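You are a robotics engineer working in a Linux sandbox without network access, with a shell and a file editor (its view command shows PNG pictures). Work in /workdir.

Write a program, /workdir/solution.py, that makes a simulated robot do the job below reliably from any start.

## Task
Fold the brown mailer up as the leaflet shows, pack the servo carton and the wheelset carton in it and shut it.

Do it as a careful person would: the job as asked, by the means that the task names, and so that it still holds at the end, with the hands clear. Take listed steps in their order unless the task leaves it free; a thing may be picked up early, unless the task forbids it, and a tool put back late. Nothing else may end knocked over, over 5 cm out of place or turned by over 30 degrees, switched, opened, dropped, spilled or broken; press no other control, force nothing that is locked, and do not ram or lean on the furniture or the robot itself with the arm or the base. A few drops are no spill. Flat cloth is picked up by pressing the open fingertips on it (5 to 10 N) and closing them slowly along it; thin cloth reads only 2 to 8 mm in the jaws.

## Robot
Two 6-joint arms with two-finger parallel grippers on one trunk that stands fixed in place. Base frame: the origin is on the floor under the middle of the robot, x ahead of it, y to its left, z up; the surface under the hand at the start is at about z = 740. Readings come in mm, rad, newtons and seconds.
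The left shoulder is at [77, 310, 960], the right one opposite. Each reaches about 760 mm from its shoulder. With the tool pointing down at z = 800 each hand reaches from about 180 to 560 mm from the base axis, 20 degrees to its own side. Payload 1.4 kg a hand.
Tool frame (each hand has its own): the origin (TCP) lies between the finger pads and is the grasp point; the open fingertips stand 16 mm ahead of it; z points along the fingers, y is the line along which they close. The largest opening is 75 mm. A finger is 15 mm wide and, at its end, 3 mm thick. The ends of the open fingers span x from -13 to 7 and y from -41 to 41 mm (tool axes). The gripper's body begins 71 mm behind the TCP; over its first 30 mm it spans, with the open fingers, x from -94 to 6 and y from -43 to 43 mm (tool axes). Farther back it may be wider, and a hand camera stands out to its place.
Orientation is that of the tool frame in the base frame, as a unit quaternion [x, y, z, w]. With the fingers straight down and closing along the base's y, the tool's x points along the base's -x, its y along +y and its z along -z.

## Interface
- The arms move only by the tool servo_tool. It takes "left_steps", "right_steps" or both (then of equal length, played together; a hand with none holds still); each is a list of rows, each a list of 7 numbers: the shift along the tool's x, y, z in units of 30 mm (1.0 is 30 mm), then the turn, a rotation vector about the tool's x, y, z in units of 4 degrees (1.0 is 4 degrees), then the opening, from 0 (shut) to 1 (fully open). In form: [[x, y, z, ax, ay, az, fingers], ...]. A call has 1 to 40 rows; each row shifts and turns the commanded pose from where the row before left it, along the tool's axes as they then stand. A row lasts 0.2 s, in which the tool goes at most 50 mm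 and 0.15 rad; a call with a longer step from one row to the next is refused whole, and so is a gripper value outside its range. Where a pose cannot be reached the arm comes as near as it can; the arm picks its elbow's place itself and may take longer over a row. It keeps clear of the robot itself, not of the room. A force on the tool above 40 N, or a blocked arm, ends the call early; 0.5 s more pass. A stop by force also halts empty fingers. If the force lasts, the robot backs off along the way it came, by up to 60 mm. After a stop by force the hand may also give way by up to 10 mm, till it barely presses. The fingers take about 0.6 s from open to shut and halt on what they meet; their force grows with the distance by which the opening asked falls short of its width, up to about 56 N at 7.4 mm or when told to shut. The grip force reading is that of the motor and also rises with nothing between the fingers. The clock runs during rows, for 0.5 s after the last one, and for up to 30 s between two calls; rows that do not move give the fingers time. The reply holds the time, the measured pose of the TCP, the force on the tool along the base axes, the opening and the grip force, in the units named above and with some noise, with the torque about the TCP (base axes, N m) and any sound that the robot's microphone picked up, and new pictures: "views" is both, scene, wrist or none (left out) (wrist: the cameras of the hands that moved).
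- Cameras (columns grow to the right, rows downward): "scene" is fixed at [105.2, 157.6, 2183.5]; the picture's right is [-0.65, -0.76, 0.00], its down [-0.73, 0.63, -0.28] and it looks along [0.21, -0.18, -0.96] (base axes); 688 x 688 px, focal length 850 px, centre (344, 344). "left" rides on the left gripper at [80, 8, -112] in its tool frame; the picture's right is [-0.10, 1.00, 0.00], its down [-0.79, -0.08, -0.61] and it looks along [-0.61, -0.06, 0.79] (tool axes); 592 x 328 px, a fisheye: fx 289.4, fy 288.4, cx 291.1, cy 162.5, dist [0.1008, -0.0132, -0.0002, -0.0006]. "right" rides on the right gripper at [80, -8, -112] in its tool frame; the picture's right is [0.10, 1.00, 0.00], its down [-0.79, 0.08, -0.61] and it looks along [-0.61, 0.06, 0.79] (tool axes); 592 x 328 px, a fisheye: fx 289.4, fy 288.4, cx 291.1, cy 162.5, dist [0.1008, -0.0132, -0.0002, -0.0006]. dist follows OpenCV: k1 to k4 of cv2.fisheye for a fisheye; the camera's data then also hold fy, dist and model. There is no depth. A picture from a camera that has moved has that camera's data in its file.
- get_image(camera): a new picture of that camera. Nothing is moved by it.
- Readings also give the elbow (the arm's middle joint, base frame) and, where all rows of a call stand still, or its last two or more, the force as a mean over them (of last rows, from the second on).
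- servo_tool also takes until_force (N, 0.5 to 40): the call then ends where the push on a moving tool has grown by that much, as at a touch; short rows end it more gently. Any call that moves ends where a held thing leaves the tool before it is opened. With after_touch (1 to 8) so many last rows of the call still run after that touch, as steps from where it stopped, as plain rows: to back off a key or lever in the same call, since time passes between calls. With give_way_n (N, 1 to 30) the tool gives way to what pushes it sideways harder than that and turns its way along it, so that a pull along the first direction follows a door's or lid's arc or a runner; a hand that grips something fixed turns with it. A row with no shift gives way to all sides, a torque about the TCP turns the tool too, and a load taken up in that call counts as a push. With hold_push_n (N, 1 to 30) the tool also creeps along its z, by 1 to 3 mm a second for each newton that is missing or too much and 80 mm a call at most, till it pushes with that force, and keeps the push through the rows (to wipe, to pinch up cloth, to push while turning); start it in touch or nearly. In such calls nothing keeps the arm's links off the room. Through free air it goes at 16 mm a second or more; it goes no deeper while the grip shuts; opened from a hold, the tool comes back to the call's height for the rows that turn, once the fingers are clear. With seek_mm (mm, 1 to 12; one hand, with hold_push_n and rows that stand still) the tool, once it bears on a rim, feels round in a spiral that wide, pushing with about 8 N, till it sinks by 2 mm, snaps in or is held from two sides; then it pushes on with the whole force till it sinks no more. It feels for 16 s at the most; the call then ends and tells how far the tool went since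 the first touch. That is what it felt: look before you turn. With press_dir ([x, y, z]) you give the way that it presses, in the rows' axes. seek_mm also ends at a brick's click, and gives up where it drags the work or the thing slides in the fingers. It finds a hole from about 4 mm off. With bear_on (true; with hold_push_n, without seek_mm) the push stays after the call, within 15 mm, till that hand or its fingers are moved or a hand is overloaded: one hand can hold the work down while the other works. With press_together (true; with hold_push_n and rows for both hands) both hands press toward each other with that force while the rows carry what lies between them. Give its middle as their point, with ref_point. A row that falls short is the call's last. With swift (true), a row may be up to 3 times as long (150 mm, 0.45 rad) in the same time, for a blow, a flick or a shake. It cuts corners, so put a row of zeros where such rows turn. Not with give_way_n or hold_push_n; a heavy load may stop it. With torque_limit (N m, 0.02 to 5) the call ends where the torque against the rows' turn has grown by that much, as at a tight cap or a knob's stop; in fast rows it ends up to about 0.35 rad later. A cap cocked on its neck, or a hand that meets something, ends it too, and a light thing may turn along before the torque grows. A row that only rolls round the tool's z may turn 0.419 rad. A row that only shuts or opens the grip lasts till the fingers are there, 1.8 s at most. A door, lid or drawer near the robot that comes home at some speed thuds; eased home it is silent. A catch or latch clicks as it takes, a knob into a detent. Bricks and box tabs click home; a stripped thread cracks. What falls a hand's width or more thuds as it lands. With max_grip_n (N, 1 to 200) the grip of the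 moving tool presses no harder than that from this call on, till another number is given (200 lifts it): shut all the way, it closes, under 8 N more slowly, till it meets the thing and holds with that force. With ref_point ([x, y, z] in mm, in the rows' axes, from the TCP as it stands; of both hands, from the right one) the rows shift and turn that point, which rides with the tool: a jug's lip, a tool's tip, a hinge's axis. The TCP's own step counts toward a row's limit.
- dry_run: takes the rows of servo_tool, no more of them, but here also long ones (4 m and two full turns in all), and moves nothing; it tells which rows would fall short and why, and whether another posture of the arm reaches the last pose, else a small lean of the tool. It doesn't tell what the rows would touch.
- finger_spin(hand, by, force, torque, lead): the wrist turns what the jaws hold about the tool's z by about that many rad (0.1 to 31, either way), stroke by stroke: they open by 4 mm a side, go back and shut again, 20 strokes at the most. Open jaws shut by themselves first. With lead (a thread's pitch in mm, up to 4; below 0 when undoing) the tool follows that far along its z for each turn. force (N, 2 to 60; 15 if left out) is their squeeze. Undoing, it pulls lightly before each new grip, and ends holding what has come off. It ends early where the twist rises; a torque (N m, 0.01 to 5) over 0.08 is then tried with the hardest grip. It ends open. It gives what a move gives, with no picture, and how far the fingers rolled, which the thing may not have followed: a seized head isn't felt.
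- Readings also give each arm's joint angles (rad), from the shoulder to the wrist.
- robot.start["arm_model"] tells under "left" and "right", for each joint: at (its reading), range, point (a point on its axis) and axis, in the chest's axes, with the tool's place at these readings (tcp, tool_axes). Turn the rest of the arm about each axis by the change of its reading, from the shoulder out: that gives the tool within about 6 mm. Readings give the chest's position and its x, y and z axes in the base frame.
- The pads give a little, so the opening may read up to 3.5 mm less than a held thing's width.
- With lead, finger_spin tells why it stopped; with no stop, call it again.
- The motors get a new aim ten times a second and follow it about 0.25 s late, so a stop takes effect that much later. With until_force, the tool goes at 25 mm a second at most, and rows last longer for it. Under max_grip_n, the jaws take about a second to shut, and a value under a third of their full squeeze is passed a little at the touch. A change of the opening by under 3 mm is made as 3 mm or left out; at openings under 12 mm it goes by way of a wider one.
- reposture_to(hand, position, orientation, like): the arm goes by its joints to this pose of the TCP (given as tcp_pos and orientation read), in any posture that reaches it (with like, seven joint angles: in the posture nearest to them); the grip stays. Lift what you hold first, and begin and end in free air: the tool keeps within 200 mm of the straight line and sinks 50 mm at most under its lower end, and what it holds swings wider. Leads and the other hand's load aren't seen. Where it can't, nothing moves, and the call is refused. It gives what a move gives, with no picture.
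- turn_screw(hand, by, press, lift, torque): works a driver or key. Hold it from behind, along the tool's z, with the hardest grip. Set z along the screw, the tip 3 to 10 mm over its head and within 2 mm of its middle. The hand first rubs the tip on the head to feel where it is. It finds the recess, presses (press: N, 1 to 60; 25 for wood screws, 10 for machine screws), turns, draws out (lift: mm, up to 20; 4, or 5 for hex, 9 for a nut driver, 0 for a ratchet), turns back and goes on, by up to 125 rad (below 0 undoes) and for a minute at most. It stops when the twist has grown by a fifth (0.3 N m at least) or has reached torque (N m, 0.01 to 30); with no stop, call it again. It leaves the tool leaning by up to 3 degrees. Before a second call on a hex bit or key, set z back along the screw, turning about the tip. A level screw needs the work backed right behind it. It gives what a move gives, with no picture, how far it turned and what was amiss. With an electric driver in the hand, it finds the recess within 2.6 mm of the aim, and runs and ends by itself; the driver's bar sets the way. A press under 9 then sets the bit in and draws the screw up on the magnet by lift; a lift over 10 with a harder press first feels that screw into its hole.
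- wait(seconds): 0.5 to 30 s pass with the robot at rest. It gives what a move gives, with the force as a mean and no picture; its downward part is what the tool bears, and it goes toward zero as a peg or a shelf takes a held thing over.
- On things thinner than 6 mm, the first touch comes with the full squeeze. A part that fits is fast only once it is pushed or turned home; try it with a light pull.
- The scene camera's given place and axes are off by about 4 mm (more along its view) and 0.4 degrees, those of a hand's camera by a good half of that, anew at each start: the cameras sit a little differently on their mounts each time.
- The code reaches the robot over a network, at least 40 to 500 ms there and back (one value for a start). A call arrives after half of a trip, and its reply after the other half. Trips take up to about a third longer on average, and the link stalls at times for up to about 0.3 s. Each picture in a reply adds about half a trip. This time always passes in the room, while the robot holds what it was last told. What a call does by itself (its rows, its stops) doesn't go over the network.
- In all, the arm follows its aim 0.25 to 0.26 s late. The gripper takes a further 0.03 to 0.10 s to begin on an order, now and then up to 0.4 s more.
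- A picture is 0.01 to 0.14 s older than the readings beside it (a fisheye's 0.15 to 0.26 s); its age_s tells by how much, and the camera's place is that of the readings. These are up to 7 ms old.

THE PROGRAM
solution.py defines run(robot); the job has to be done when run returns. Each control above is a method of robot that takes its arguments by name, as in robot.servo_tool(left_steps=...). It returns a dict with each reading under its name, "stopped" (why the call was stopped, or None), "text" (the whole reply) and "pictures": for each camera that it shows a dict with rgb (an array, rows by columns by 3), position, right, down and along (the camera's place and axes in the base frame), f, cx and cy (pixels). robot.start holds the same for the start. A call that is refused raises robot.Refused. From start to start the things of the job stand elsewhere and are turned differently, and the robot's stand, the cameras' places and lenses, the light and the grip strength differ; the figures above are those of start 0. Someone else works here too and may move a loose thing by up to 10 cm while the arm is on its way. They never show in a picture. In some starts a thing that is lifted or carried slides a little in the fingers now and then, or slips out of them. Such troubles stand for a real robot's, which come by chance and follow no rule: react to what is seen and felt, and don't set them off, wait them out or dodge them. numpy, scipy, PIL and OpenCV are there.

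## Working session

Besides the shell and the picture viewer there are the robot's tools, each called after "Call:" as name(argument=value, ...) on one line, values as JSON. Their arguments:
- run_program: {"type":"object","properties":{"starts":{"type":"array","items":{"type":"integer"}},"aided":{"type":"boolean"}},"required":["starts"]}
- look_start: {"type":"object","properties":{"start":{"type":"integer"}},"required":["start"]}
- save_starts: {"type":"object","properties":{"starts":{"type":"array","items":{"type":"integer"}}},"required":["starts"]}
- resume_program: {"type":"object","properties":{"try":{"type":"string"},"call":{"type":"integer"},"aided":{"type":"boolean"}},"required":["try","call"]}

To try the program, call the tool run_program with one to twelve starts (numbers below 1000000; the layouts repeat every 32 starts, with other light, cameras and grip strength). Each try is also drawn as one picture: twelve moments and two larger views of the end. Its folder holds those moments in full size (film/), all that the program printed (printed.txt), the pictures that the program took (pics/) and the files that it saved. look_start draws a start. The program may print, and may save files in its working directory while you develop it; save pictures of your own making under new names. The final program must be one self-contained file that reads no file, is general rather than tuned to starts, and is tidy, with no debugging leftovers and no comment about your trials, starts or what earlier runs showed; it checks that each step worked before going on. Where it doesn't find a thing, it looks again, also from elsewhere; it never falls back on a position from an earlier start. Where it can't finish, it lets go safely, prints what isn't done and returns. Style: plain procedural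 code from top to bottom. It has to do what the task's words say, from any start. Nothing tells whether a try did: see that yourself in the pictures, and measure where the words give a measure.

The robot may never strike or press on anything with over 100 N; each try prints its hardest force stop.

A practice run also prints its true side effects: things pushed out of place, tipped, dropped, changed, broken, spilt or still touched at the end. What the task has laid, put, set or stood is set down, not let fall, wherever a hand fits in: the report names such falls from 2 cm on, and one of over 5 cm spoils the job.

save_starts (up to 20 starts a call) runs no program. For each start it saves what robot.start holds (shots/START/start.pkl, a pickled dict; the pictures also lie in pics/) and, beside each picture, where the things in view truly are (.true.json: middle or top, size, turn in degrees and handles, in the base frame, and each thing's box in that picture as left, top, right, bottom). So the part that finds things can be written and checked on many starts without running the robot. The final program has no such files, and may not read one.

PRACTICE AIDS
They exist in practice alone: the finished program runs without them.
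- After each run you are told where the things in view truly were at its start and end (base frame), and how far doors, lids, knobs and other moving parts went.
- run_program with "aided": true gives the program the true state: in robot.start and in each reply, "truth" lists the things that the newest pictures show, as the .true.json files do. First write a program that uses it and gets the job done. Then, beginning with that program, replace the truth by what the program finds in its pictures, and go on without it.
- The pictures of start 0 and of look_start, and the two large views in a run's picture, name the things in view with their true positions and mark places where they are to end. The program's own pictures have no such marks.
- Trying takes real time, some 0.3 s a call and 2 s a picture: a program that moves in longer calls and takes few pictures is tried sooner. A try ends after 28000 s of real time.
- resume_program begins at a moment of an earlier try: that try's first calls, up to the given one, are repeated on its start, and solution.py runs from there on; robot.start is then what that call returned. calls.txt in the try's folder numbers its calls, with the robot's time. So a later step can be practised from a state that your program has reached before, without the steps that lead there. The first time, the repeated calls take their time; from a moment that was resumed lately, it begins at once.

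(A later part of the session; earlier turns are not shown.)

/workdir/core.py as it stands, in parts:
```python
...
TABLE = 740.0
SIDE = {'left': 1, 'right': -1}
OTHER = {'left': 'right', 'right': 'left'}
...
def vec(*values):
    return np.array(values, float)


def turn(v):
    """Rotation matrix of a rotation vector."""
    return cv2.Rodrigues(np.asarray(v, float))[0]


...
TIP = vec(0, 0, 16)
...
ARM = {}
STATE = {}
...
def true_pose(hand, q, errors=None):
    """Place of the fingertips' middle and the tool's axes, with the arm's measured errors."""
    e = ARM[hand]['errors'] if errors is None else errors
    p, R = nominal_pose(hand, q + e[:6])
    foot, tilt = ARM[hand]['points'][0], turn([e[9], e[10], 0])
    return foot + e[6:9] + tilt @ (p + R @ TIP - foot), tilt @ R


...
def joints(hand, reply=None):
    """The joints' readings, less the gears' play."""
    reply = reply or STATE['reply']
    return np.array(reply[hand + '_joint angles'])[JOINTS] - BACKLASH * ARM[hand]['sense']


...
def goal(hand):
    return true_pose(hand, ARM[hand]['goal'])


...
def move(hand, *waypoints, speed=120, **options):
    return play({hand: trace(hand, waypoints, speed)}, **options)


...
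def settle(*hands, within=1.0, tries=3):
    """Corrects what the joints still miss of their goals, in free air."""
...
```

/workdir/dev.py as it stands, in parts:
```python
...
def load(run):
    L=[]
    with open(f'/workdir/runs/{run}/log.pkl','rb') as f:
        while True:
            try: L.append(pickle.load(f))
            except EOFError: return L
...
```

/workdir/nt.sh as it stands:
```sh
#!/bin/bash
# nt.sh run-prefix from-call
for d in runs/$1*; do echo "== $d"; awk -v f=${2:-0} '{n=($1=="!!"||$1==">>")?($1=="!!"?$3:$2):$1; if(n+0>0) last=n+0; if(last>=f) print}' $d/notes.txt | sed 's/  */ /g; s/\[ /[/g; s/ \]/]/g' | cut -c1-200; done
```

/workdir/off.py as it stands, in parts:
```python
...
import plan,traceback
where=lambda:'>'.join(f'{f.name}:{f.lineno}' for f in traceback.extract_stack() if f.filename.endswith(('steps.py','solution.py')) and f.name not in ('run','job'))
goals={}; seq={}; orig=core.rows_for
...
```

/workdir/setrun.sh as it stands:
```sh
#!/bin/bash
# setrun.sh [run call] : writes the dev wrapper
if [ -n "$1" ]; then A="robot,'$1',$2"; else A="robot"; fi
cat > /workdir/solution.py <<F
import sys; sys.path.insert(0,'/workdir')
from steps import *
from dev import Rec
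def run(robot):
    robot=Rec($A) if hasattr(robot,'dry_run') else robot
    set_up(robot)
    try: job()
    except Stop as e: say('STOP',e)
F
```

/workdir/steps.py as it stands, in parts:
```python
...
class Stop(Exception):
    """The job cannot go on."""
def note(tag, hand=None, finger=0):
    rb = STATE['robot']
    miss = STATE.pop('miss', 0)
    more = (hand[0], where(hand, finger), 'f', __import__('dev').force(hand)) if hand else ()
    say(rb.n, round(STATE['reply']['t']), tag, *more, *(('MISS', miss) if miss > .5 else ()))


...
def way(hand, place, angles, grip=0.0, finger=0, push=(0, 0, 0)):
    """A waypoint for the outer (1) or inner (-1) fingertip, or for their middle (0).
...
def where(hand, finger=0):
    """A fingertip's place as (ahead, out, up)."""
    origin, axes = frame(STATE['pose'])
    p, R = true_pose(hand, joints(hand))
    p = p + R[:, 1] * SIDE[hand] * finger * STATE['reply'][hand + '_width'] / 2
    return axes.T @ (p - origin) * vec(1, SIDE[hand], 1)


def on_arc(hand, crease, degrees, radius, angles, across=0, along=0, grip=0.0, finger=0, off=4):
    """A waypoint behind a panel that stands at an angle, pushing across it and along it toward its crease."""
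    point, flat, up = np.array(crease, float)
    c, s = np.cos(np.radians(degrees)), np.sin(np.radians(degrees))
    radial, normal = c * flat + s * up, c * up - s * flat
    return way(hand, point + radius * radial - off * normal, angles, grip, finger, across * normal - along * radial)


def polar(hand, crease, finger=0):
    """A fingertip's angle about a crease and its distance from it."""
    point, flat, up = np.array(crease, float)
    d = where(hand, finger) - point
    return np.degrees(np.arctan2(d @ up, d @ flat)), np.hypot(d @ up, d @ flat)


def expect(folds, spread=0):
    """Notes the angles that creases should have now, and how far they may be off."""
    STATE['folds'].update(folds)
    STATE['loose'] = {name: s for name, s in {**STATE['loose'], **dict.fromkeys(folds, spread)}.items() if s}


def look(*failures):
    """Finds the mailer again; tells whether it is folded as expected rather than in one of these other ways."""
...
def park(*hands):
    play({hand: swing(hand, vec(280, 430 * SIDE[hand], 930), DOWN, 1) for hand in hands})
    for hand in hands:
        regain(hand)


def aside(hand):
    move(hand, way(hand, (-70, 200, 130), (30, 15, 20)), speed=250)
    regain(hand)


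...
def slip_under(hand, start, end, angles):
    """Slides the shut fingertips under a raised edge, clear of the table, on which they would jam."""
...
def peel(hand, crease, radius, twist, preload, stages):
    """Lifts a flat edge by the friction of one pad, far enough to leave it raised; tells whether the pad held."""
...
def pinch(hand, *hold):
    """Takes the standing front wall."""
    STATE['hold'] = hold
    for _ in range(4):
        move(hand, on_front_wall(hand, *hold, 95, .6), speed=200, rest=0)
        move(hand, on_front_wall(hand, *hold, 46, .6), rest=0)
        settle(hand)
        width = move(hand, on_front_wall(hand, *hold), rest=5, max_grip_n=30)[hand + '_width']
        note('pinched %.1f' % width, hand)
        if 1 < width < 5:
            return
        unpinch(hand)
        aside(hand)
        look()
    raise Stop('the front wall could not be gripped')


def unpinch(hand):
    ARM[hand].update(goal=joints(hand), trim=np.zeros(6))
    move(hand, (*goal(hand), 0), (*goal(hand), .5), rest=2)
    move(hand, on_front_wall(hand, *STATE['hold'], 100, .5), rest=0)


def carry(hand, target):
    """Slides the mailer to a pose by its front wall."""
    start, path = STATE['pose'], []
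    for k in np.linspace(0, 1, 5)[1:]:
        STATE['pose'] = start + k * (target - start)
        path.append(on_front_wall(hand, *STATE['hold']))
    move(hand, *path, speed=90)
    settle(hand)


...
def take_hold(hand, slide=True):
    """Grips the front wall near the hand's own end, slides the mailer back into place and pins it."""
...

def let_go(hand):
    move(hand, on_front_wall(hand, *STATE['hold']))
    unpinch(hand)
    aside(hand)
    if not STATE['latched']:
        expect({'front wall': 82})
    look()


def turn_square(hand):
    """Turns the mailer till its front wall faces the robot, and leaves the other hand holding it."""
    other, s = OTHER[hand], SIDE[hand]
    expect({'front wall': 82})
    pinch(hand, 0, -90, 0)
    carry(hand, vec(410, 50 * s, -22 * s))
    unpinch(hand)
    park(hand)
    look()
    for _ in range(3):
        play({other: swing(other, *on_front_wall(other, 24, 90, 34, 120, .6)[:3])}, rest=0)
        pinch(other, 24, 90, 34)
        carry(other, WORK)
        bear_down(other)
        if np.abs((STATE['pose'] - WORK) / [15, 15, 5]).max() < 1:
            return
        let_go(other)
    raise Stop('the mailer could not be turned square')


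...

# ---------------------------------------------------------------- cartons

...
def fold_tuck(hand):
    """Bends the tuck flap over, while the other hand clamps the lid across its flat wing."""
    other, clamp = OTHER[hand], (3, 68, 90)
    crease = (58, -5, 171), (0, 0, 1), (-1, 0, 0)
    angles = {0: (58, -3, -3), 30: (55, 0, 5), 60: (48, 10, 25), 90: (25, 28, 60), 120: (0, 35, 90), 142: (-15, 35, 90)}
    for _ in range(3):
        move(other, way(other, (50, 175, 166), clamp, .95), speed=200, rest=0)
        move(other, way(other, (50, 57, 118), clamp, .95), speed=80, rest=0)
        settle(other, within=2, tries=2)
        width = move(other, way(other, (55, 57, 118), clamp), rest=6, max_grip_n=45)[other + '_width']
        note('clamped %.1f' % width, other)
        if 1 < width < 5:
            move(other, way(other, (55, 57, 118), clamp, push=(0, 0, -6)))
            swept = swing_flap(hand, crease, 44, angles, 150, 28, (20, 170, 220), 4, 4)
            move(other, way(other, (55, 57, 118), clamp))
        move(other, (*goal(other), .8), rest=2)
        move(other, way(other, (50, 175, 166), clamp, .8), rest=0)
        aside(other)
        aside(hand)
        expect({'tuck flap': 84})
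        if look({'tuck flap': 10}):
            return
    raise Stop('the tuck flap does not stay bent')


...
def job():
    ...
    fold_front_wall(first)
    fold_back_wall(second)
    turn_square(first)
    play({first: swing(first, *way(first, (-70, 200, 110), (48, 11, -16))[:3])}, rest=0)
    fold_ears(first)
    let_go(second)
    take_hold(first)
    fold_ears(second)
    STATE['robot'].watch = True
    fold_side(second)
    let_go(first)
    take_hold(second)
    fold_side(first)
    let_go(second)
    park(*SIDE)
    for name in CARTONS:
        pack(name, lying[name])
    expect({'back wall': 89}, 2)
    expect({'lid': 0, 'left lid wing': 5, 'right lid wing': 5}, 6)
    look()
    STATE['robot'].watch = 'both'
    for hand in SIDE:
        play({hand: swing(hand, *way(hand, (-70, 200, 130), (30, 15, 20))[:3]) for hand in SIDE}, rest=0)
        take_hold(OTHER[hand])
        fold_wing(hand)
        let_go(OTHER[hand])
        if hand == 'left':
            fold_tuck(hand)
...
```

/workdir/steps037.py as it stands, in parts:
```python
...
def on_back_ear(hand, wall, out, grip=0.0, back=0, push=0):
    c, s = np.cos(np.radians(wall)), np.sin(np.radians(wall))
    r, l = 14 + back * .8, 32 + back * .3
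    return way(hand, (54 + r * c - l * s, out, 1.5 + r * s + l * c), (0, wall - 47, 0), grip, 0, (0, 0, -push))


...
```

```bash
cd /workdir && cat sol033.py | head -120; ./nt.sh 034 140 | cut -c1-150 | tail -42
```

```text
import sys; sys.path.insert(0,'/workdir')
from steps import *
from dev import Rec
def run(robot):
    robot=Rec(robot,'032_start15',168) if hasattr(robot,'dry_run') else robot
    try: job(robot)
    except Stop as e: say('STOP',e)
def job(robot):
    set_up(robot); park('left','right'); look('start'); survey()
    STATE['edge']=find_table_edge(look()); say('edge',STATE['edge'])
    front='left' if STATE['pose'][2]<0 else 'right'; back=OTHER[front]; s=SIDE[front]
    target=vec(388,40*s,-74*s)
    for k in range(4):
        drag(target); look('dragged')
        if abs(wrap(STATE['pose'][2]-target[2]))<6 and np.linalg.norm((STATE['pose']-target)[:2])<15: break
    play({h:trace(h,[(goal(h)[0]+[0,60*SIDE[h],50],goal(h)[1])]) for h in SIDE})
    raise_front_half(front); look(); fold_front_wall(front); look()
    fold_back_wall(back)
    move(front,way(front,(-90,150,110),(10,15,-45),.5),speed=200,rest=0); park(back); look('walls'); robot.watch=True
    pinch(front,0,-90,0); carry(front,vec(410,50*s,-22*s)); unpinch(front); park(front); look('carried')
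    play({back:swing(back,*on_front_wall(back,24,90,31,110,.5)[:3])},rest=0)
    pinch(back,24,90,31); carry(back,vec(412,0,0)); move(back,on_front_wall(back,24,90,31,push=8)); look('canonical')
    move(back,on_front_wall(back,24,90,31,push=8,slant=0))
    play({front:swing(front,*way(front,(-70,200,110),(48,11,-16))[:3])},rest=0)
    fold_ears(front); look('ears'); move(back,on_front_wall(back,24,90,31)); unpinch(back); aside(back); look()
    move(front,way(front,(-60,170,120),(20,20,30),.5),speed=200,rest=0)
    pinch(front,42,90,31); move(front,on_front_wall(front,42,90,31,push=8,slant=0)); look()
    fold_ears(back); nudge_back_wall(back); look('ears')
    move(front,on_front_wall(front,42,90,31)); unpinch(front); look(); hold_back_ear(front); look()
    fold_side(back); look('side')
    unp=goal(front); ARM[front].update(goal=joints(front),trim=np.zeros(6)); move(front,(*goal(front),0),(*goal(front),.5),rest=2)
    move(front,on_back_ear(front,84,89,.5,100),rest=0); aside(front); look('alone')
    A=(0,15,80)
    move(back,way(back,(-10,85,110),(0,25,20),0),way(back,(-5,85,90),A,0),rest=0); settle(back)
    for f in (4,10,16,22,28):
        move(back,way(back,(-5,85,69),A,0,0,(0,0,-f)),speed=50,rest=4,views='wrist'); note('top %d'%f,back)
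    for du in (-10,10,-10,0):
        move(back,way(back,(-5+du,85,69),A,0,0,(du/2,0,-22)),speed=50,rest=2,views='wrist'); note('rub',back)
    release(back); look('end')
164 ~ LFE=74 RFE=90 RIW=110 RWT=70
164 357 slid 9.5 39.4 r [-8.2 84.2 3.2] f [-4.1 1.8 -4.5] [420. -4. 3.] 
165 359 slid 9.9 4.2 r [-11. 84.7 1.2] f [-4.1 1.9 -9.7] [420. -4. 3.] 
167 ~ RIW=109
167 363 side done r [-10.8 80.9 89.3] f [0.3 0.3 -0.5] [421. -4. 3.] 
168 363 side [421. -4. 3.] 
169 ~ LBE=76
172 374 alone [420. -4. 3.] 
176 ~ RIW=106 RWT=73
176 382 top 4 r [-11.6 87.7 66.7] f [0.9 -0.3 -3.8] [420. -4. 3.] 
177 ~ RIW=104 RWT=75
177 384 top 10 r [-12.1 88. 65.6] f [0.5 0. -8.3] [420. -4. 3.] 
178 386 top 16 r [-12.7 87.3 65.2] f [0.3 0.3 -14.] [420. -4. 3.] 
179 ~ RIW=102 RWT=77
179 388 top 22 r [-14.1 88.1 63.9] f [0.1 0.4 -19.5] [420. -4. 3.] 
180 ~ BW=83
180 390 top 28 r [-17. 90. 58.9] f [-0.5 0.7 -23.6] [420. -4. 3.] 
181 ~ RIW=101 RWT=78
181 392 rub r [-19.2 89.2 62.4] f [-5.5 0.3 -18.7] [420. -4. 3.] 
182 394 rub r [-11. 89.3 63.9] f [5.7 0.2 -22.] [420. -4. 3.] 
183 396 rub r [-19.4 89.2 62.1] f [-5.4 0.2 -19.3] [420. -4. 3.] 
184 398 rub r [-13. 87.7 64.1] f [0.4 0.1 -22.4] [420. -4. 3.] 
186 400 end [420. -4. 3.] 
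188 ~ RFE=91
188 410 top r [-17.3 91.1 61.] f [2.3 -1.6 -15.5] [420. -4. 3.] 
190 ~ L=8 LLW=10
190 415 nudge l [47.3 101.8 94.] f [-0.6 -0.6 0.1] [420. -4. 3.] 
191 ~ LLW=11
191 416 nudge l [45.5 102.2 94.1] f [-1.8 -0.5 0.1] [419. -4. 4.] 
192 418 nudge l [45.1 101.4 94.1] f [-2.8 -0.1 0.2] [419. -4. 4.] 
193 420 top r [-22.9 92.5 55.1] f [0.9 -0.8 -24.] [419. -4. 4.] 
194 ~ BW=91 L=6 LLW=1
194 423 off l [90.1 169. 91.3] f [-1.1 0.9 0.4] [419. -4. 4.] 
201 ~ RIW=102 RWT=77
201 435 pinched 2.7 l [-62.3 59. 45.7] f [1. -0.7 -1.7] [420. -4. 3.] 
202 ~ FW=91 RFE=90
202 437 fw l [-55.6 60.2 45.1] f [0.3 0.4 -2.4] [420. -4. 3.] 
203 439 fw l [-52.2 61.6 44.9] f [4.3 -0.9 -3.7] [422. -3. 2.] 
204 ~ BW=85
204 440 fw l [-46.2 63.8 44.8] f [7.7 -2. -4.7] [425. -3. 1.] 
207 ~ FW=88
208 446 end [424. -3. 1.] 
```

```bash
cd /workdir && ./nt.sh 042_start15 160 | cut -c1-170 | head -42; cat sheet.py; python3 - <<'E'
import json
d=json.load(open('shots/15/pics/000_scene.true.json')) if __import__('os').path.exists('shots/15/pics/000_scene.true.json') else None
import glob
print(glob.glob('shots/15/*'), glob.glob('shots/15/*/*'))
E
```

```text
== runs/042_start15
162 332 flap polar 145 35 r [-33.9 56.4 19.1] f [-0.5 -0.3 -0.]
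166 343 flap polar 133 33 r [34.1 62.1 24.7] f [0.8 -0.2 0.4]
169 349 nudged r [38.4 115.9 122.2] f [-0.2 0.8 0.6]
173 look [415.2 -2.4 -0.6] err [-2.8 -0.4 0.4] wrong 0 [220] bw=81 | BW=80.4 FW=89.4 LBE=74.1 LFE=80.9 lid=6.0 RFE=82.6
177 361 edge r [-4. 230.1 -1.8] f [0.4 -7. -6.5]
178 363 peel 28 polar 32 116 r [4.1 186.7 59.] f [-0.2 -1.9 -0.6]
179 ~ RIW=5 RWT=10
181 369 before r [-0.8 240.4 5.7] f [0.1 1. 1.2]
182 ~ RIW=7 RWT=12
182 370 under r [-2.8 202.6 3.9] f [-0.1 -0.2 0.]
183 ~ RFE=88 BW=76 ROW=73 RIW=13 RWT=22 RBE=84
183 374 up polar 88 106 r [-2.6 92.4 107.6] f [-0.1 -0.4 -0.7]
184 ~ RFE=90 ROW=90 RIW=96 RWT=57 RBE=93
184 379 rolled r [8.9 83.3 32.8] f [1.1 -2.1 -3.4]
185 ~ RIW=111 RWT=53 RBE=89
185 382 squeezed 8: 23.3 gf 5.5 r [22.1 73.3 19.3] f [5.1 0.3 -5.7]
186 ~ RIW=113
187 ~ FW=83 BW=78
189 ~ BW=79 RIW=122 RWT=55
190 look [430.5 3.1 -0.2] err [-2.5 0.1 -0.2] wrong 12 [] bw=80 | BW=78.9 FW=83.0 LFE=80.8 lid=5.5 RBE=90.0 RFE=89.9 RIW=122.0 ROW=90.4 RWT=55.0
192 ~ RIW=120 RWT=59 L=11 LLW=13
192 395 nudged l [43.4 117.5 119.8] f [-0.7 0.8 1.4]
193 ~ BW=80 L=13 LLW=22
193 398 squeezed 35: 9.0 gf 32.7 r [26.7 79.6 15.9] f [2.6 -0. -4.1]
194 ~ RIW=119 L=7 LLW=12
194 400 slid r [30. 80.8 18.5] f [2.6 -0.5 -3.1]
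195 ~ RWT=60 L=9 LLW=15
196 ~ BW=81 RIW=115 RWT=64
196 405 palm 8 w 12.2 lean 49.9 F 18 r [32.3 80. 21.8] f [0.8 0.2 -5.3]
197 407 palm 14 w 12.2 lean 50.3 F 22 r [31.9 79.3 21.8] f [1.1 0.5 -9.6]
200 ~ BW=86 L=6 LLW=9
202 look [439.8 12.5 1.1] err [-2.2 1.5 0.1] wrong 91 [] bw=87 | BW=85.7 FW=82.1 LFE=80.7 lid=6.1 RBE=89.7 RFE=89.7 RIW=115.0 ROW=90.2 RWT=64.9
209 426 pinched 2.9 l [-60.8 50.7 45.5] f [0.6 -1.6 -2.4]
210 ~ FW=87
211 look [440.9 8.4 0.4] err [-3.1 0.4 0.4] wrong 70 [] bw=87 | BW=85.6 FW=87.4 LBE=73.9 LFE=80.7 RBE=89.7 RFE=89.7 RIW=116.3 ROW=90.2 RWT=63.5
212 431 squeezed 35: 8.5 gf 34.4 r [31.1 82. 19.7] f [2.9 -0.7 -5.4]
213 ~ BW=84 RIW=113 RWT=61
213 432 slid r [32.7 79.7 19.5] f [-0.5 0.4 1.]
214 ~ RIW=116 RWT=63
215 ~ FW=91 RIW=113 RWT=67
215 437 palm 8 w 8.8 lean 49.5 F 21 r [30. 82.2 22.] f [3.6 -0.7 -8.]
import sys,dev,cv2,numpy as np,core
# usage: sheet.py run first last [cams] [cols]
run=sys.argv[1];a=int(sys.argv[2]);b=int(sys.argv[3]);cams=sys.argv[4] if len(sys.argv)>4 else 'slr';cols=int(sys.argv[5]) if len(sys.argv)>5 else 4
pick=[int(x) for x in sys.argv[6].split(',')] if len(sys.argv)>6 else None
L=dev.load(run);T=[]
W=1600//cols;H=W*3//4 if 's' in cams else W*328//592
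for n,(name,kw,r) in enumerate(L):
    if not a<=n<=b or (pick and n not in pick): continue
    for k,p in dev.unpack(r).get('pictures',{}).items():
        if k[0] not in cams: continue
        im=p['rgb'][...,::-1].copy()
        if k=='scene':
            c=core.project(p,core.camera_of(p),np.array([400,0,780.]));c2=core.project(p,core.camera_of(p),np.array([500,0,780.]))
            s=W/np.linalg.norm(c2-c)/5.6; ang=np.degrees(np.arctan2(*(c2-c)[::-1]))+90
            M=cv2.getRotationMatrix2D(tuple(c),ang,s);M[:,2]+=np.array([W/2,H*.58])-c
            im=cv2.warpAffine(im,M,(W,H),flags=cv2.INTER_CUBIC)
        else:
            im=cv2.resize(im,(W,W*328//592),interpolation=cv2.INTER_AREA if W<592 else cv2.INTER_CUBIC); im=np.vstack([im,np.zeros((H-len(im),W,3),'u1')])
        im=np.uint8(255*(im/255.)**.8)
        cv2.putText(im,f'{n}{k[0]}',(3,18),0,.6,(0,0,255),2);T.append(im)
T+=[T[0]*0]*(-len(T)%cols)
cv2.imwrite('v/a.png',np.vstack([np.hstack(T[i:i+cols]) for i in range(0,len(T),cols)]))
['shots/15/start.pkl', 'shots/15/pics'] ['shots/15/pics/000_scene.png', 'shots/15/pics/000_left.json', 'shots/15/pics/000_left.png', 'shots/15/pics/000_scene.json', 'shots/15/pics/000_scene.true.json', 'shots/15/pics/000_right.true.json', 'shots/15/pics/000_right.png', 'shots/15/pics/000_left.true.json', 'shots/15/pics/000_right.json']
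```

```bash
cd /workdir && grep -l "hold_back_ear" *.py; grep -n -A16 "def on_back_ear" steps_v1.py steps036.py steps037.py | cut -c1-220 | head -60; cat mock.py | head -60; cat replay.py
```

```text
sol032.py
sol033.py
sol034.py
steps036.py
steps037.py
steps036.py:295:def on_back_ear(hand, wall, out, grip=0.0, back=0, push=0):
steps036.py-296-    c, s = np.cos(np.radians(wall)), np.sin(np.radians(wall))
steps036.py-297-    r, l = 14 + back * .8, 32 + back * .3
steps036.py-298-    return way(hand, (54 + r * c - l * s, out, 1.5 + r * s + l * c), (0, wall - 47, 0), grip, 0, (0, 0, -push))
steps036.py-299-
steps036.py-300-
steps036.py-301-def hold_back_ear(hand):
steps036.py-302-    move(hand, on_back_ear(hand, 78, 89, .5, 90), speed=160, rest=0)
steps036.py-303-    move(hand, on_back_ear(hand, 78, 89, .45), rest=0)
steps036.py-304-    settle(hand)
steps036.py-305-    move(hand, on_back_ear(hand, 78, 88), rest=5, views='wrist', max_grip_n=30)
steps036.py-306-    note('ear pinched %.1f' % STATE['reply'][hand + '_width'], hand)
steps036.py-307-    move(hand, on_back_ear(hand, 89, 84), on_back_ear(hand, 89, 84, push=4), speed=50, views='wrist')
steps036.py-308-    note('ear held', hand)
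steps036.py-309-
steps036.py-310-
steps036.py-311-def straddle(hand, outer, inner, lean, push=0):
--
steps037.py:295:def on_back_ear(hand, wall, out, grip=0.0, back=0, push=0):
steps037.py-296-    c, s = np.cos(np.radians(wall)), np.sin(np.radians(wall))
steps037.py-297-    r, l = 14 + back * .8, 32 + back * .3
steps037.py-298-    return way(hand, (54 + r * c - l * s, out, 1.5 + r * s + l * c), (0, wall - 47, 0), grip, 0, (0, 0, -push))
steps037.py-299-
steps037.py-300-
steps037.py-301-def hold_back_ear(hand):
steps037.py-302-    move(hand, on_back_ear(hand, 78, 89, .5, 90), speed=160, rest=0)
steps037.py-303-    move(hand, on_back_ear(hand, 78, 89, .45), rest=0)
steps037.py-304-    settle(hand)
steps037.py-305-    move(hand, on_back_ear(hand, 78, 88), rest=5, views='wrist', max_grip_n=30)
steps037.py-306-    note('ear pinched %.1f' % STATE['reply'][hand + '_width'], hand)
steps037.py-307-    move(hand, on_back_ear(hand, 89, 84), on_back_ear(hand, 89, 84, push=4), speed=50, views='wrist')
steps037.py-308-    note('ear held', hand)
steps037.py-309-
steps037.py-310-
steps037.py-311-def straddle(hand, outer, inner, lean, push=0, down=0):
import pickle,numpy as np,core,dev
from core import *
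class Mock:
    """Kinematic stand-in: the joints are where the goals are."""
    class Refused(Exception): pass
    def __init__(s,start=10,pose=(385,0,0)):
        s.start=pickle.load(open(f'/workdir/shots/{start}/start.pkl','rb')); s.n=0; s.p=np.array(pose,float); s.t=0; s.truth={}
    def reply(s):
        r=dict(s.start); s.n+=1; r['stopped']=None; r['text']='heard: click'; r['t']=s.t
        for h in SIDE:
            q=np.zeros(7); q[JOINTS]=ARM[h]['goal']; r[h+'_joint angles']=q; r[h+'_width']=max(75*ARM[h]['grip'],{30:3,10:10,8:10,35:10}.get(getattr(s,'g',0),0))
        return r
    def servo_tool(s,**k): s.g=k.get('max_grip_n',0); s.t+=.2*max(len(v) for n,v in k.items() if 'steps' in n)+.8; return s.reply()
    def wait(s,**k): s.t+=k['seconds']; return s.reply()
    def get_image(s,**k): return {'pictures':s.reply()['pictures']}
    def angles(s): return ''
    def pose(s): return STATE.get('pose',s.p)
"""Replays a logged run offline up to a call: python3 -i replay.py run call"""
import sys,os,dev,core,steps,numpy as np
class Done(Exception): pass
class End:
    start={'t':1}
    class Refused(Exception): pass
    def __getattr__(s,n):
        raise Done()
def replay(run,call,job=None):
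    os.makedirs('/tmp/rp',exist_ok=True); os.chdir('/tmp/rp')
    r=dev.Rec(End(),run,call); core.set_up(r)
    try: (job or steps.job)()
    except Done: pass
    os.chdir('/workdir')
    return r
```

```bash
cd /workdir && cp steps.py steps047.py && python3 - <<'E'
s=open('steps.py').read()
a=s.index('def unpinch(hand):'); b=s.index('def carry(hand')
s=s[:a]+'''def unpinch(hand):
    """Ends a hand's push, opens it where it has got to and lifts it over the walls."""
    if ARM[hand]['push'].any():
        move(hand, goal(hand))
    ARM[hand].update(goal=joints(hand), trim=np.zeros(6))
    p, R = goal(hand)
    move(hand, (p, R), (p, R, .5), rest=2)
    move(hand, (vec(p[0], p[1], TABLE + 100), R), rest=0)


'''+s[b:]
a=s.index('def let_go(hand):'); b=s.index('def turn_square(hand')
s=s[:a]+'''def on_back_ear(hand, wall, out, grip=0.0, back=0, push=0):
    """A waypoint that takes the back ear by its faces, for an angle of the back wall."""
    c, s = np.cos(np.radians(wall)), np.sin(np.radians(wall))
    up, inward = 14 + .8 * back, 32 + .3 * back
    return way(hand, (54 + up * c - inward * s, out, 1.5 + up * s + inward * c), (0, wall - 47, 0), grip, 0, (0, 0, -push))


def hold_back_ear(hand):
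    """Pins the mailer by a back ear, which also sets the back wall upright."""
    for _ in range(4):
        wall = STATE['folds']['back wall']
        move(hand, on_back_ear(hand, wall, 90, .5, 90), speed=160, rest=0)
        move(hand, on_back_ear(hand, wall, 90, .5), rest=0)
        settle(hand)
        width = move(hand, on_back_ear(hand, wall, 89), rest=5, max_grip_n=30)[hand + '_width']
        note('ear pinched %.1f' % width, hand)
        if 1 < width < 5:
            move(hand, on_back_ear(hand, 90, 84), on_back_ear(hand, 90, 84, push=7), speed=50)
            expect({'back wall': 87}, 2)
            look()
            return
        let_go(hand)
    raise Stop('the back ear could not be gripped')


def let_go(hand):
    unpinch(hand)
    aside(hand)
    if not STATE['latched']:
        expect({'front wall': 82})
    look()


'''+s[b:]
s=s.replace('''        unpinch(hand)
        aside(hand)
        look()
    raise Stop('the front wall could not be gripped')''','''        let_go(hand)
    raise Stop('the front wall could not be gripped')''')
a=s.index('def straddle(hand'); b=s.index('# ---------------------------------------------------------------- cartons')
s=s[:a]+'''def ease_lid(hand):
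    """Pushes the lid a little back, out of the side flap's way."""
    angles = (20, 48, 0)
    move(hand, way(hand, (10, 60, 145), angles), speed=200, rest=0)
    move(hand, way(hand, (76, 60, 145), angles, push=(2, 0, 0)), speed=70, rest=3)
    note('eased', hand)
    move(hand, way(hand, (10, 90, 145), angles), rest=0)
    expect({'lid': -2}, 5)


def straddle(hand, outer, inner, lean, inward, down):
    """A waypoint with the outer and the inner fingertip at two places (out, up) in the middle of the side wall."""
    d = vec(*outer) - inner
    return way(hand, (0, *outer), (np.degrees(np.arctan2(-d[1], d[0])), lean, 0), np.linalg.norm(d) / 75, 1, (0, -inward, -down))


def on_side_wall(hand, lean, grip=0.0, push=0):
    """A waypoint astride the side wall, low down."""
    return way(hand, (27, 85, 12), (0, lean, 0), grip, 0, (0, 0, -push))


def squeeze(hand, newtons):
    width = move(hand, on_side_wall(hand, 39), speed=40, rest=7, max_grip_n=newtons)[hand + '_width']
    note('squeezed %d: %.1f gf %.1f' % (newtons, width, STATE['reply'][hand + '_grip_force']), hand)
    return width


def raise_side(hand):
    """Stands the outer wall up and spreads the fingers, one behind it and one behind the inner wall."""
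    crease, low = ((0, 88, 1.5), (0, 1, 0), (0, 0, 1)), (53, 10, 0)
    if STATE['folds'].get(hand + ' outer wall', 0) > 25:
        move(hand, way(hand, (0, 230, 120), low), way(hand, (0, 200, 30), low), speed=160, rest=0)
        move(hand, *[on_arc(hand, crease, a, 55, low, 2) for a in (25, 45, 60, 75)], speed=70)
        return
    move(hand, way(hand, (0, 235, 60), (12, 0, 0), .4, 1), speed=200, rest=0)
    peel(hand, ((0, 88, 0), (0, 1, 0), (0, 0, 1)), 136, 0, 5.5, ((2, 5, 10, 16, 22, 28),))
    look()
    slip_under(hand, (0, 248, 7), (0, 202, 8), low)
    move(hand, *[on_arc(hand, crease, a, min(105, 145 - a / 2), low, 1.5) for a in (15, 30, 45, 60, 75, 88)], speed=90)
    note('up polar %.0f %.0f' % polar(hand, crease), hand)
    move(hand, straddle(hand, (125, 56), (90, 103), 10, 1.5, 0), speed=30, max_grip_n=200)


def roll_side(hand):
    """Rolls the inner wall over the ears and squeezes it up to them; tells whether the fingers then hold the whole wall."""
    for stage in (((104, 55), (66, 104), 15, 2, 0), ((93, 48), (50, 92), 24, 3, 1), ((91, 48), (42, 66), 33, 3, 3),
                  ((91, 36), (50, 38), 33, 2, 3), ((91, 24), (62, 24), 33, 1, 2)):
        move(hand, straddle(hand, *stage), speed=50, max_grip_n=200)
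        note('roll %s' % where(hand, -1), hand, 1)
    return 7 < close_side(hand) < 16


def close_side(hand):
    """Squeezes the side wall; its inner edge catches on the base and comes free each time the grip is eased."""
    for _ in range(6):
        width = squeeze(hand, 35)
        if width < 11.5:
            break
        move(hand, on_side_wall(hand, 39, (width + 7) / 75), speed=40, rest=3)
    return width


def clicks():
    return str(STATE['heard']).count('click')


def press_home(hand, most):
    """Bears on the wall's top with the palm till its tabs have clicked."""
    move(hand, on_side_wall(hand, 41, .2), on_side_wall(hand, 45, .2), speed=40, rest=2)
    note('slid', hand)
    move(hand, on_side_wall(hand, 45), rest=6, max_grip_n=8)
    ARM[hand]['bearing'] = vec(3, 0, -75)
    for newtons in range(8, most + 1, 6):
        move(hand, on_side_wall(hand, 49, 0, newtons), speed=40, rest=3)
        note('palm %d w %.1f lean %.1f F %.0f' % (newtons, STATE['reply'][hand + '_width'], np.degrees(np.arccos(-true_pose(hand, joints(hand))[1][2, 2])), STATE['reply'][hand + '_contact_force'][2]), hand)
        if clicks() >= 2 and newtons >= 20:
            break
    move(hand, on_side_wall(hand, 46, 0, 4), rest=0)
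    ARM[hand]['bearing'] = TIP
    close_side(hand)


def lock_side(hand):
    """Presses the tabs home. The ears let the wall's top down only as far as front and back wall stand upright,
    so until one side is locked the other hand sets these upright in turn."""
    other = OTHER[hand]
    for attempt in range(3):
        if not STATE['latched']:
            if attempt:
                let_go(other)
                hold_back_ear(other)
            press_home(hand, 8 + 12 * (attempt > 0))
            let_go(other)
            take_hold(other, slide=False)
        press_home(hand, 26)
        if clicks() >= 2:
            return


def fold_side(hand):
    """Folds the side wall of the hand's side and locks its tabs in the base."""
    other, walls = OTHER[hand], [hand + ' outer wall', hand + ' wall top', hand + ' inner wall']
    for _ in range(4):
        STATE['heard'] = []
        (take_hold if STATE['latched'] else hold_back_ear)(other)
        ease_lid(hand)
        raise_side(hand)
        rolled = roll_side(hand)
        expect(dict.fromkeys(walls + [hand + ' front ear', hand + ' back ear'], 90))
        if rolled:
            lock_side(hand)
        unpinch(hand)
        aside(hand)
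        unpinch(other)
        aside(other)
        if look(*(dict(zip(walls, angles)) for angles in ((0, 10, 5), (50, 25, 5), (55, 50, 60)))) and clicks():
            STATE['latched'] = True
            expect({'back wall': 89, 'front wall': 90})
            return
    raise Stop(f'the {hand} side wall does not lock')


'''+s[b:]
s=s.replace('''    STATE['robot'].watch = True
    fold_side(second)
    let_go(first)
    take_hold(second)
    fold_side(first)
    let_go(second)
    park(*SIDE)
''','''    STATE['robot'].watch = True
    let_go(first)
    fold_side(second)
    fold_side(first)
    park(*SIDE)
''')
s=s.replace('''    expect({'back wall': 89}, 2)
    expect({'lid': 0, 'left lid wing': 5, 'right lid wing': 5}, 6)
''','''    expect({'left lid wing': 3, 'right lid wing': 3}, 6)
''')
s=s.replace('''        if 1 < width < 5:
            move(other, way(other, (55, 57, 118), clamp, push''','''        swept = False
        if 1 < width < 5:
            move(other, way(other, (55, 57, 118), clamp, push''').replace("if look({'tuck flap': 10}):","if look({'tuck flap': 10}) and swept:")
open('steps.py','w').write(s)
m=open('mock.py').read()
m=m.replace("'heard: click'","'heard: click, click'")
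open('mock.py','w').write(m)
E
./setrun.sh; python3 off.py 395,34,-73 | grep -v "^$" | cut -c1-220 | grep "side\|ease\|back_ear\|MISS\|BODY\|GAP\|STOP\|^t"
```

```text
157 HIT fold_side:573>hold_back_ear:354 l.fin:LBE2@0/1
158 HIT fold_side:573>hold_back_ear:357 l.fin:LBE0@1/7 l.fin:LFE1@2/7
160 HIT fold_side:574>ease_lid:473 r.fin:TF0@3/5 r.fin:lid0@4/5
161 HIT fold_side:574>ease_lid:475 r.fin:TF1@0/4
166 HIT fold_side:575>raise_side:504>peel:201 r.body:RLW4@6/7
176 HIT fold_side:576>roll_side:516 r.fin:RFE0@4/5
177 HIT fold_side:576>roll_side:516 r.fin:RFE0@0/2
178 HIT fold_side:576>roll_side:518>close_side:524>squeeze:491 r.fin:RFE0@0/4 r.fin:RBE0@3/4
179 HIT fold_side:579>lock_side:560>press_home:537 r.body:RWT1@2/3 r.body:RFE3@2/3 r.body:ROW3@2/3 r.body:RIW3@2/3
180 HIT fold_side:579>lock_side:560>press_home:539 r.fin:RFE0@0/1 r.fin:RBE0@0/1 r.fin:ROW2@0/1 r.fin:RWT0@0/1 r.body:RFE7@0/1 r.body:RWT4@0/1 r.body:RIW3@0/1
181 HIT fold_side:579>lock_side:560>press_home:542 r.fin:RFE0@0/5 r.fin:RBE0@0/5 r.fin:ROW2@0/5 r.fin:RWT0@0/5 r.body:RFE4@4/5 r.body:RWT1@4/5 r.body:RIW2@2/5 r.body:ROW3@4/5
182 HIT fold_side:579>lock_side:560>press_home:546 r.fin:RFE0@0/1 r.fin:RBE0@0/1 r.fin:ROW1@0/1 r.fin:RWT0@0/1 r.body:RFE6@0/1 r.body:RWT4@0/1 r.body:RIW3@0/1
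183 HIT fold_side:579>lock_side:560>press_home:548>close_side:524>squeeze:491 r.fin:RFE0@0/3 r.fin:RBE0@0/3 r.fin:ROW1@0/3 r.fin:RWT0@0/3 r.body:RWT5@0/3 r.body:RIW5@0/3
184 HIT fold_side:579>lock_side:561>let_go:366>unpinch:307 l.fin:LFE1@0/2 l.fin:LBE0@0/2
185 HIT fold_side:579>lock_side:561>let_go:366>unpinch:310 l.fin:LFE1@0/2 l.fin:LBE0@0/2
193 HIT fold_side:579>lock_side:563>press_home:537 r.body:RWT1@2/3 r.body:ROW3@2/3 r.body:RIW3@2/3 r.body:RFE5@2/3
194 HIT fold_side:579>lock_side:563>press_home:539 r.fin:RFE0@0/1 r.fin:RBE0@0/1 r.fin:ROW2@0/1 r.fin:RWT0@0/1 r.body:RWT4@0/1 r.body:RIW3@0/1
195 HIT fold_side:579>lock_side:563>press_home:542 r.fin:RFE0@0/5 r.fin:RBE0@0/5 r.fin:ROW2@0/5 r.fin:RWT0@0/5 r.body:RWT1@4/5 r.body:RIW2@2/5 r.body:RFE4@4/5 r.body:ROW3@4/5 r.body:FW5@4/5
196 HIT fold_side:579>lock_side:563>press_home:542 r.fin:RFE0@0/4 r.fin:RBE0@0/4 r.fin:ROW2@0/4 r.fin:RWT0@0/4 r.body:FW5@0/4 r.body:RFE4@0/4 r.body:ROW3@0/4 r.body:RWT1@0/4 r.body:RIW2@0/4
197 HIT fold_side:579>lock_side:563>press_home:542 r.fin:RFE0@0/4 r.fin:RBE0@0/4 r.fin:ROW2@0/4 r.fin:RWT0@0/4 r.body:FW5@0/4 r.body:RFE4@0/4 r.body:ROW3@0/4 r.body:RWT1@0/4 r.body:RIW2@0/4
198 HIT fold_side:579>lock_side:563>press_home:546 r.fin:RFE0@0/4 r.fin:RBE0@0/4 r.fin:ROW1@0/4 r.fin:RWT0@0/4 r.body:FW6@0/4 r.body:RFE5@0/4 r.body:ROW4@0/4 r.body:RWT2@0/4 r.body:RIW2@0/4
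199 HIT fold_side:579>lock_side:563>press_home:548>close_side:524>squeeze:491 r.fin:RFE0@0/3 r.fin:RBE0@0/3 r.fin:ROW1@0/3 r.fin:RWT0@0/3 r.body:RWT5@0/3 r.body:RIW5@0/3
200 HIT fold_side:580>unpinch:310 r.fin:RFE0@0/2 r.fin:RBE0@0/2 r.fin:RWT0@0/2 r.fin:RIW1@0/2
216 HIT fold_side:574>ease_lid:473 l.fin:TF0@3/5 l.fin:lid2@4/5
222 HIT fold_side:575>raise_side:504>peel:201 l.body:LLW4@6/7
232 HIT fold_side:576>roll_side:516 l.fin:LFE0@4/5
233 HIT fold_side:576>roll_side:516 l.fin:LFE0@1/2
234 HIT fold_side:576>roll_side:518>close_side:524>squeeze:491 l.fin:LFE0@0/4 l.fin:LBE0@2/4
235 HIT fold_side:579>lock_side:563>press_home:537 l.body:LWT1@2/3 l.body:LOW3@2/3 l.body:LIW3@2/3 l.body:LFE5@2/3
236 HIT fold_side:579>lock_side:563>press_home:539 l.fin:LFE0@0/1 l.fin:LBE0@0/1 l.fin:LOW2@0/1 l.fin:LWT0@0/1 l.body:LOW4@0/1 l.body:LWT4@0/1
237 HIT fold_side:579>lock_side:563>press_home:542 l.fin:LFE0@0/5 l.fin:LBE0@0/5 l.fin:LOW2@0/5 l.fin:LWT0@0/5 l.body:LOW3@1/5 l.body:LWT1@4/5 l.body:LFE4@4/5 l.body:LIW4@4/5 l.body:FW5@4/5
238 HIT fold_side:579>lock_side:563>press_home:542 l.fin:LFE0@0/4 l.fin:LBE0@0/4 l.fin:LOW2@0/4 l.fin:LWT0@0/4 l.body:FW5@0/4 l.body:LFE4@0/4 l.body:LOW3@0/4 l.body:LWT1@0/4 l.body:LIW4@0/4
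239 HIT fold_side:579>lock_side:563>press_home:542 l.fin:LFE0@0/4 l.fin:LBE0@0/4 l.fin:LOW2@0/4 l.fin:LWT0@0/4 l.body:FW5@0/4 l.body:LFE4@0/4 l.body:LOW3@0/4 l.body:LWT1@0/4 l.body:LIW4@0/4
240 HIT fold_side:579>lock_side:563>press_home:546 l.fin:LFE0@0/4 l.fin:LBE0@0/4 l.fin:LOW1@0/4 l.fin:LWT0@0/4 l.body:FW6@0/4 l.body:LFE5@0/4 l.body:LOW3@0/4 l.body:LWT2@0/4 l.body:LIW5@0/4
241 HIT fold_side:579>lock_side:563>press_home:548>close_side:524>squeeze:491 l.fin:LFE0@0/3 l.fin:LBE0@0/3 l.fin:LOW1@0/3 l.fin:LWT0@0/3 l.body:LOW5@0/3 l.body:LWT5@0/3
242 HIT fold_side:580>unpinch:310 l.fin:LFE0@0/2 l.fin:LBE0@0/2 l.fin:LWT0@0/2 l.fin:LIW1@0/2
STOP the tuck flap does not stay bent
t 628.7999999999998
```

```bash
cd /workdir && sed -i 's/{30:3,10:10,8:10,35:10}/{30:3,45:3,10:10,8:10,35:10}/' mock.py && python3 off.py 395,34,-73 | grep "MISS\|BODY\|GAP\|STOP\|^t" | cut -c1-200; python3 off.py 395,-34,73 | grep "MISS\|BODY\|GAP\|STOP\|^t" | cut -c1-200; cat solution.py
```

```text
324 639 pinched 3.0 l [-52.9  50.9  46.3] f [ 0.  -1.5 -3.1] MISS 2.6
350 687 pinned l [ 0.4 83.3 69.4] f [ -0.1  -2.9 -16.8] MISS 5.4
352 692 lid 15 [417.   0.   0.] pin [ 0.4 83.3 69.4] r [ 37.7  26.  151.8] f [-1.6 -0.3 -0.2] MISS 1.8
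t 731.0
324 639 pinched 3.0 l [-52.9  50.9  46.3] f [ 0.  -1.5 -3.1] MISS 2.6
350 687 pinned l [ 0.4 83.3 69.4] f [ -0.1  -2.9 -16.8] MISS 5.4
352 692 lid 15 [417.   0.   0.] pin [ 0.4 83.3 69.4] r [ 37.7  26.  151.8] f [-1.6 -0.3 -0.2] MISS 1.8
t 731.0
import sys; sys.path.insert(0,'/workdir')
from steps import *
from dev import Rec
def run(robot):
    robot=Rec(robot) if hasattr(robot,'dry_run') else robot
    set_up(robot)
    try: job()
    except Stop as e: say('STOP',e)
```

Call:
run_program(starts=[15,2], aided=true)

```text
start 15: the program ran to its end; ended at 1088 s after 630 calls; force stops 0; side effects: none; picture: runs/048_start15/film.png
truly, at the start (base frame, mm): brown mailer middle [466.0, -48.0, 741.0], turned -102.0 degrees; servo carton middle [497.0, 254.0, 750.0], turned 159.0 degrees; brown mailer inside top [470.0, -49.0, 743.0], turned -102.0 degrees; wheelset carton middle [537.0, -374.0, 749.0], turned 172.0 degrees; brown mailer left front ear middle [407.0, 76.0, 741.0], turned to -0.0 degrees (shut 90.0, open 0.0); brown mailer front wall middle [382.0, -30.0, 741.0], turned to 0.0 degrees (shut 90.0, open 0.0); brown mailer left outer wall middle [492.0, 70.0, 741.0], turned to -0.0 degrees (shut 90.0, open 0.0); brown mailer left wall top middle [500.0, 105.0, 741.0], turned to 0.0 degrees (shut 90.0, open 0.0); brown mailer left inner wall middle [508.0, 139.0, 741.0], turned to 0.0 degrees (shut 90.0, open 0.0); brown mailer right front ear middle [360.0, -136.0, 741.0], turned to -0.0 degrees (shut 90.0, open 0.0); brown mailer left back ear middle [573.0, 40.0, 741.0], turned to 0.0 degrees (shut 90.0, open 0.0); brown mailer back wall middle [551.0, -67.0, 741.0], turned to -0.0 degrees (shut 90.0, open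 0.0); brown mailer right outer wall middle [440.0, -167.0, 741.0], turned to -0.0 degrees (shut 90.0, open 0.0); brown mailer right inner wall middle [425.0, -236.0, 741.0], turned to 0.0 degrees (shut 90.0, open 0.0); brown mailer right wall top middle [433.0, -202.0, 741.0], turned to 0.0 degrees (shut 90.0, open 0.0); brown mailer right back ear middle [526.0, -173.0, 741.0], turned to 0.0 degrees (shut 90.0, open 0.0)
truly, at the end (base frame, mm): brown mailer middle [421.0, -8.0, 742.0], turned -93.0 degrees; servo carton middle [404.0, 398.0, 750.0], turned 180.0 degrees; brown mailer inside top [425.0, -8.0, 743.0], turned -93.0 degrees; wheelset carton middle [400.0, -399.0, 749.0], turned 179.0 degrees; brown mailer left inner wall middle [429.0, 179.0, 759.0], turned to 2.5 degrees (shut 90.0, open 0.0); brown mailer right wall top middle [417.0, -93.0, 807.0], turned to 79.6 degrees (shut 90.0, open 0.0); brown mailer left front ear middle [392.0, 90.0, 773.0], turned to 61.5 degrees (shut 90.0, open 0.0); brown mailer left wall top middle [428.0, 148.0, 743.0], turned to 25.2 degrees (shut 90.0, open 0.0); brown mailer left lid wing middle [485.0, 90.0, 859.0], turned to -0.7 degrees (shut 90.0, open 0.0); brown mailer right lid wing middle [476.0, -112.0, 859.0], turned to 0.3 degrees (shut 90.0, open 0.0); brown mailer right front ear middle [387.0, -92.0, 773.0], turned to 89.5 degrees (shut 90.0, open 0.0); brown mailer right outer wall middle [417.0, -97.0, 774.0], turned to 89.6 degrees (shut 90.0, open 0.0); brown mailer left outer wall middle [426.0, 113.0, 742.0], turned to -0.0 degrees (shut 90.0, open 0.0); brown mailer right inner wall middle [417.0, -89.0, 776.0], turned to 99.6 degrees (shut 90.0, open 0.0); brown mailer left back ear middle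 [461.0, 89.0, 773.0], turned to 54.1 degrees (shut 90.0, open 0.0); brown mailer right back ear middle [448.0, -95.0, 773.0], turned to 89.5 degrees (shut 90.0, open 0.0)
truly, parts that move: brown mailer left front ear turns from 90 (shut) to 0 (open) degrees: -0 at the start, -9 to 142.9 on the way, 61.5 at the end; brown mailer front wall turns from 90 (shut) to 0 (open) degrees: 0 at the start, 0 to 139.3 on the way, 90.1 at the end; brown mailer left outer wall turns from 90 (shut) to 0 (open) degrees: -0 at the start, -0.3 to 5.4 on the way, -0 at the end; brown mailer left wall top turns from 90 (shut) to 0 (open) degrees: 0 at the start, -0.1 to 46.8 on the way, 25.2 at the end; brown mailer left inner wall turns from 90 (shut) to 0 (open) degrees: 0 at the start, -1.7 to 17.5 on the way, 2.5 at the end; brown mailer right front ear turns from 90 (shut) to 0 (open) degrees: -0 at the start, -9 to 145.1 on the way, 89.5 at the end; brown mailer left back ear turns from 90 (shut) to 0 (open) degrees: 0 at the start, -5.1 to 136 on the way, 54.1 at the end; brown mailer back wall turns from 90 (shut) to 0 (open) degrees: -0 at the start, -0 to 138.2 on the way, 87.9 at the end

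start 2: the program ran to its end; ended at 873 s after 481 calls; force stops 0; side effects: none; picture: runs/048_start2/film.png
truly, at the start (base frame, mm): brown mailer middle [355.0, 48.0, 741.0], turned -126.0 degrees; servo carton middle [379.0, 344.0, 750.0], turned -70.0 degrees; brown mailer inside top [359.0, 45.0, 743.0], turned -126.0 degrees; wheelset carton middle [441.0, -266.0, 749.0], turned 87.0 degrees; brown mailer right back ear middle [360.0, -90.0, 741.0], turned to 0.0 degrees (shut 90.0, open 0.0); brown mailer right outer wall middle [284.0, -50.0, 741.0], turned to -0.0 degrees (shut 90.0, open 0.0); brown mailer right wall top middle [263.0, -79.0, 741.0], turned to 0.0 degrees (shut 90.0, open 0.0); brown mailer right inner wall middle [243.0, -108.0, 741.0], turned to 0.0 degrees (shut 90.0, open 0.0); brown mailer back wall middle [426.0, -3.0, 741.0], turned to -0.0 degrees (shut 90.0, open 0.0); brown mailer right lid wing middle [435.0, -135.0, 741.0], turned to 0.0 degrees (shut 90.0, open 0.0); brown mailer right front ear middle [223.0, 9.0, 741.0], turned to -0.0 degrees (shut 90.0, open 0.0); brown mailer lid middle [494.0, -53.0, 741.0], turned to -0.0 degrees (shut 90.0, open 0.0); brown mailer front wall middle [286.0, 98.0, 741.0], turned to 0.0 degrees (shut 90.0, open 0.0); brown mailer left back ear middle [488.0, 86.0, 741.0], turned to 0.0 degrees (shut 90.0, open 0.0); brown mailer tuck flap middle [560.0, -101.0, 741.0], turned to -0.0 degrees (shut 90.0, open 0.0); brown mailer left outer wall middle [426.0, 146.0, 741.0], turned to -0.0 degrees (shut 90.0, open 0.0)
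truly, at the end (base frame, mm): brown mailer middle [420.0, -4.0, 741.0], turned -91.0 degrees; servo carton middle [403.0, 396.0, 750.0], turned -1.0 degrees; brown mailer inside top [424.0, -4.0, 743.0], turned -91.0 degrees; wheelset carton middle [398.0, -401.0, 749.0], turned 0.0 degrees; brown mailer left inner wall middle [425.0, 184.0, 758.0], turned to 1.7 degrees (shut 90.0, open 0.0); brown mailer right wall top middle [418.0, -89.0, 807.0], turned to 89.1 degrees (shut 90.0, open 0.0); brown mailer left front ear middle [389.0, 94.0, 773.0], turned to 59.5 degrees (shut 90.0, open 0.0); brown mailer left wall top middle [424.0, 152.0, 743.0], turned to 23.6 degrees (shut 90.0, open 0.0); brown mailer right lid wing middle [477.0, -106.0, 859.0], turned to -0.1 degrees (shut 90.0, open 0.0); brown mailer right front ear middle [388.0, -88.0, 773.0], turned to 89.5 degrees (shut 90.0, open 0.0); brown mailer left lid wing middle [483.0, 95.0, 859.0], turned to -0.7 degrees (shut 90.0, open 0.0); brown mailer right outer wall middle [418.0, -93.0, 774.0], turned to 89.6 degrees (shut 90.0, open 0.0); brown mailer right inner wall middle [418.0, -85.0, 775.0], turned to 90.3 degrees (shut 90.0, open 0.0); brown mailer left outer wall middle [423.0, 117.0, 741.0], turned to -0.0 degrees (shut 90.0, open 0.0); brown mailer left back ear middle [458.0, 93.0, 773.0], turned to 56.9 degrees (shut 90.0, open 0.0); brown mailer right back ear middle [450.0, -90.0, 773.0], turned to 89.5 degrees (shut 90.0, open 0.0)
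truly, parts that move: brown mailer right back ear turns from 90 (shut) to 0 (open) degrees: 0 at the start, -0.9 to 132.9 on the way, 89.5 at the end; brown mailer right outer wall turns from 90 (shut) to 0 (open) degrees: -0 at the start, -0 to 89.6 on the way, 89.6 at the end; brown mailer right wall top turns from 90 (shut) to 0 (open) degrees: 0 at the start, 0 to 89.2 on the way, 89.1 at the end; brown mailer right inner wall turns from 90 (shut) to 0 (open) degrees: 0 at the start, 0 to 111.4 on the way, 90.3 at the end; brown mailer back wall turns from 90 (shut) to 0 (open) degrees: -0 at the start, -0 to 138.2 on the way, 87.8 at the end; brown mailer right lid wing turns from 90 (shut) to 0 (open) degrees: 0 at the start, -0.1 to 6 on the way, -0.1 at the end; brown mailer right front ear turns from 90 (shut) to 0 (open) degrees: -0 at the start, -6.2 to 144.9 on the way, 89.5 at the end; brown mailer lid turns from 90 (shut) to 0 (open) degrees: -0 at the start, -10 to 17.3 on the way, -1.2 at the end
```

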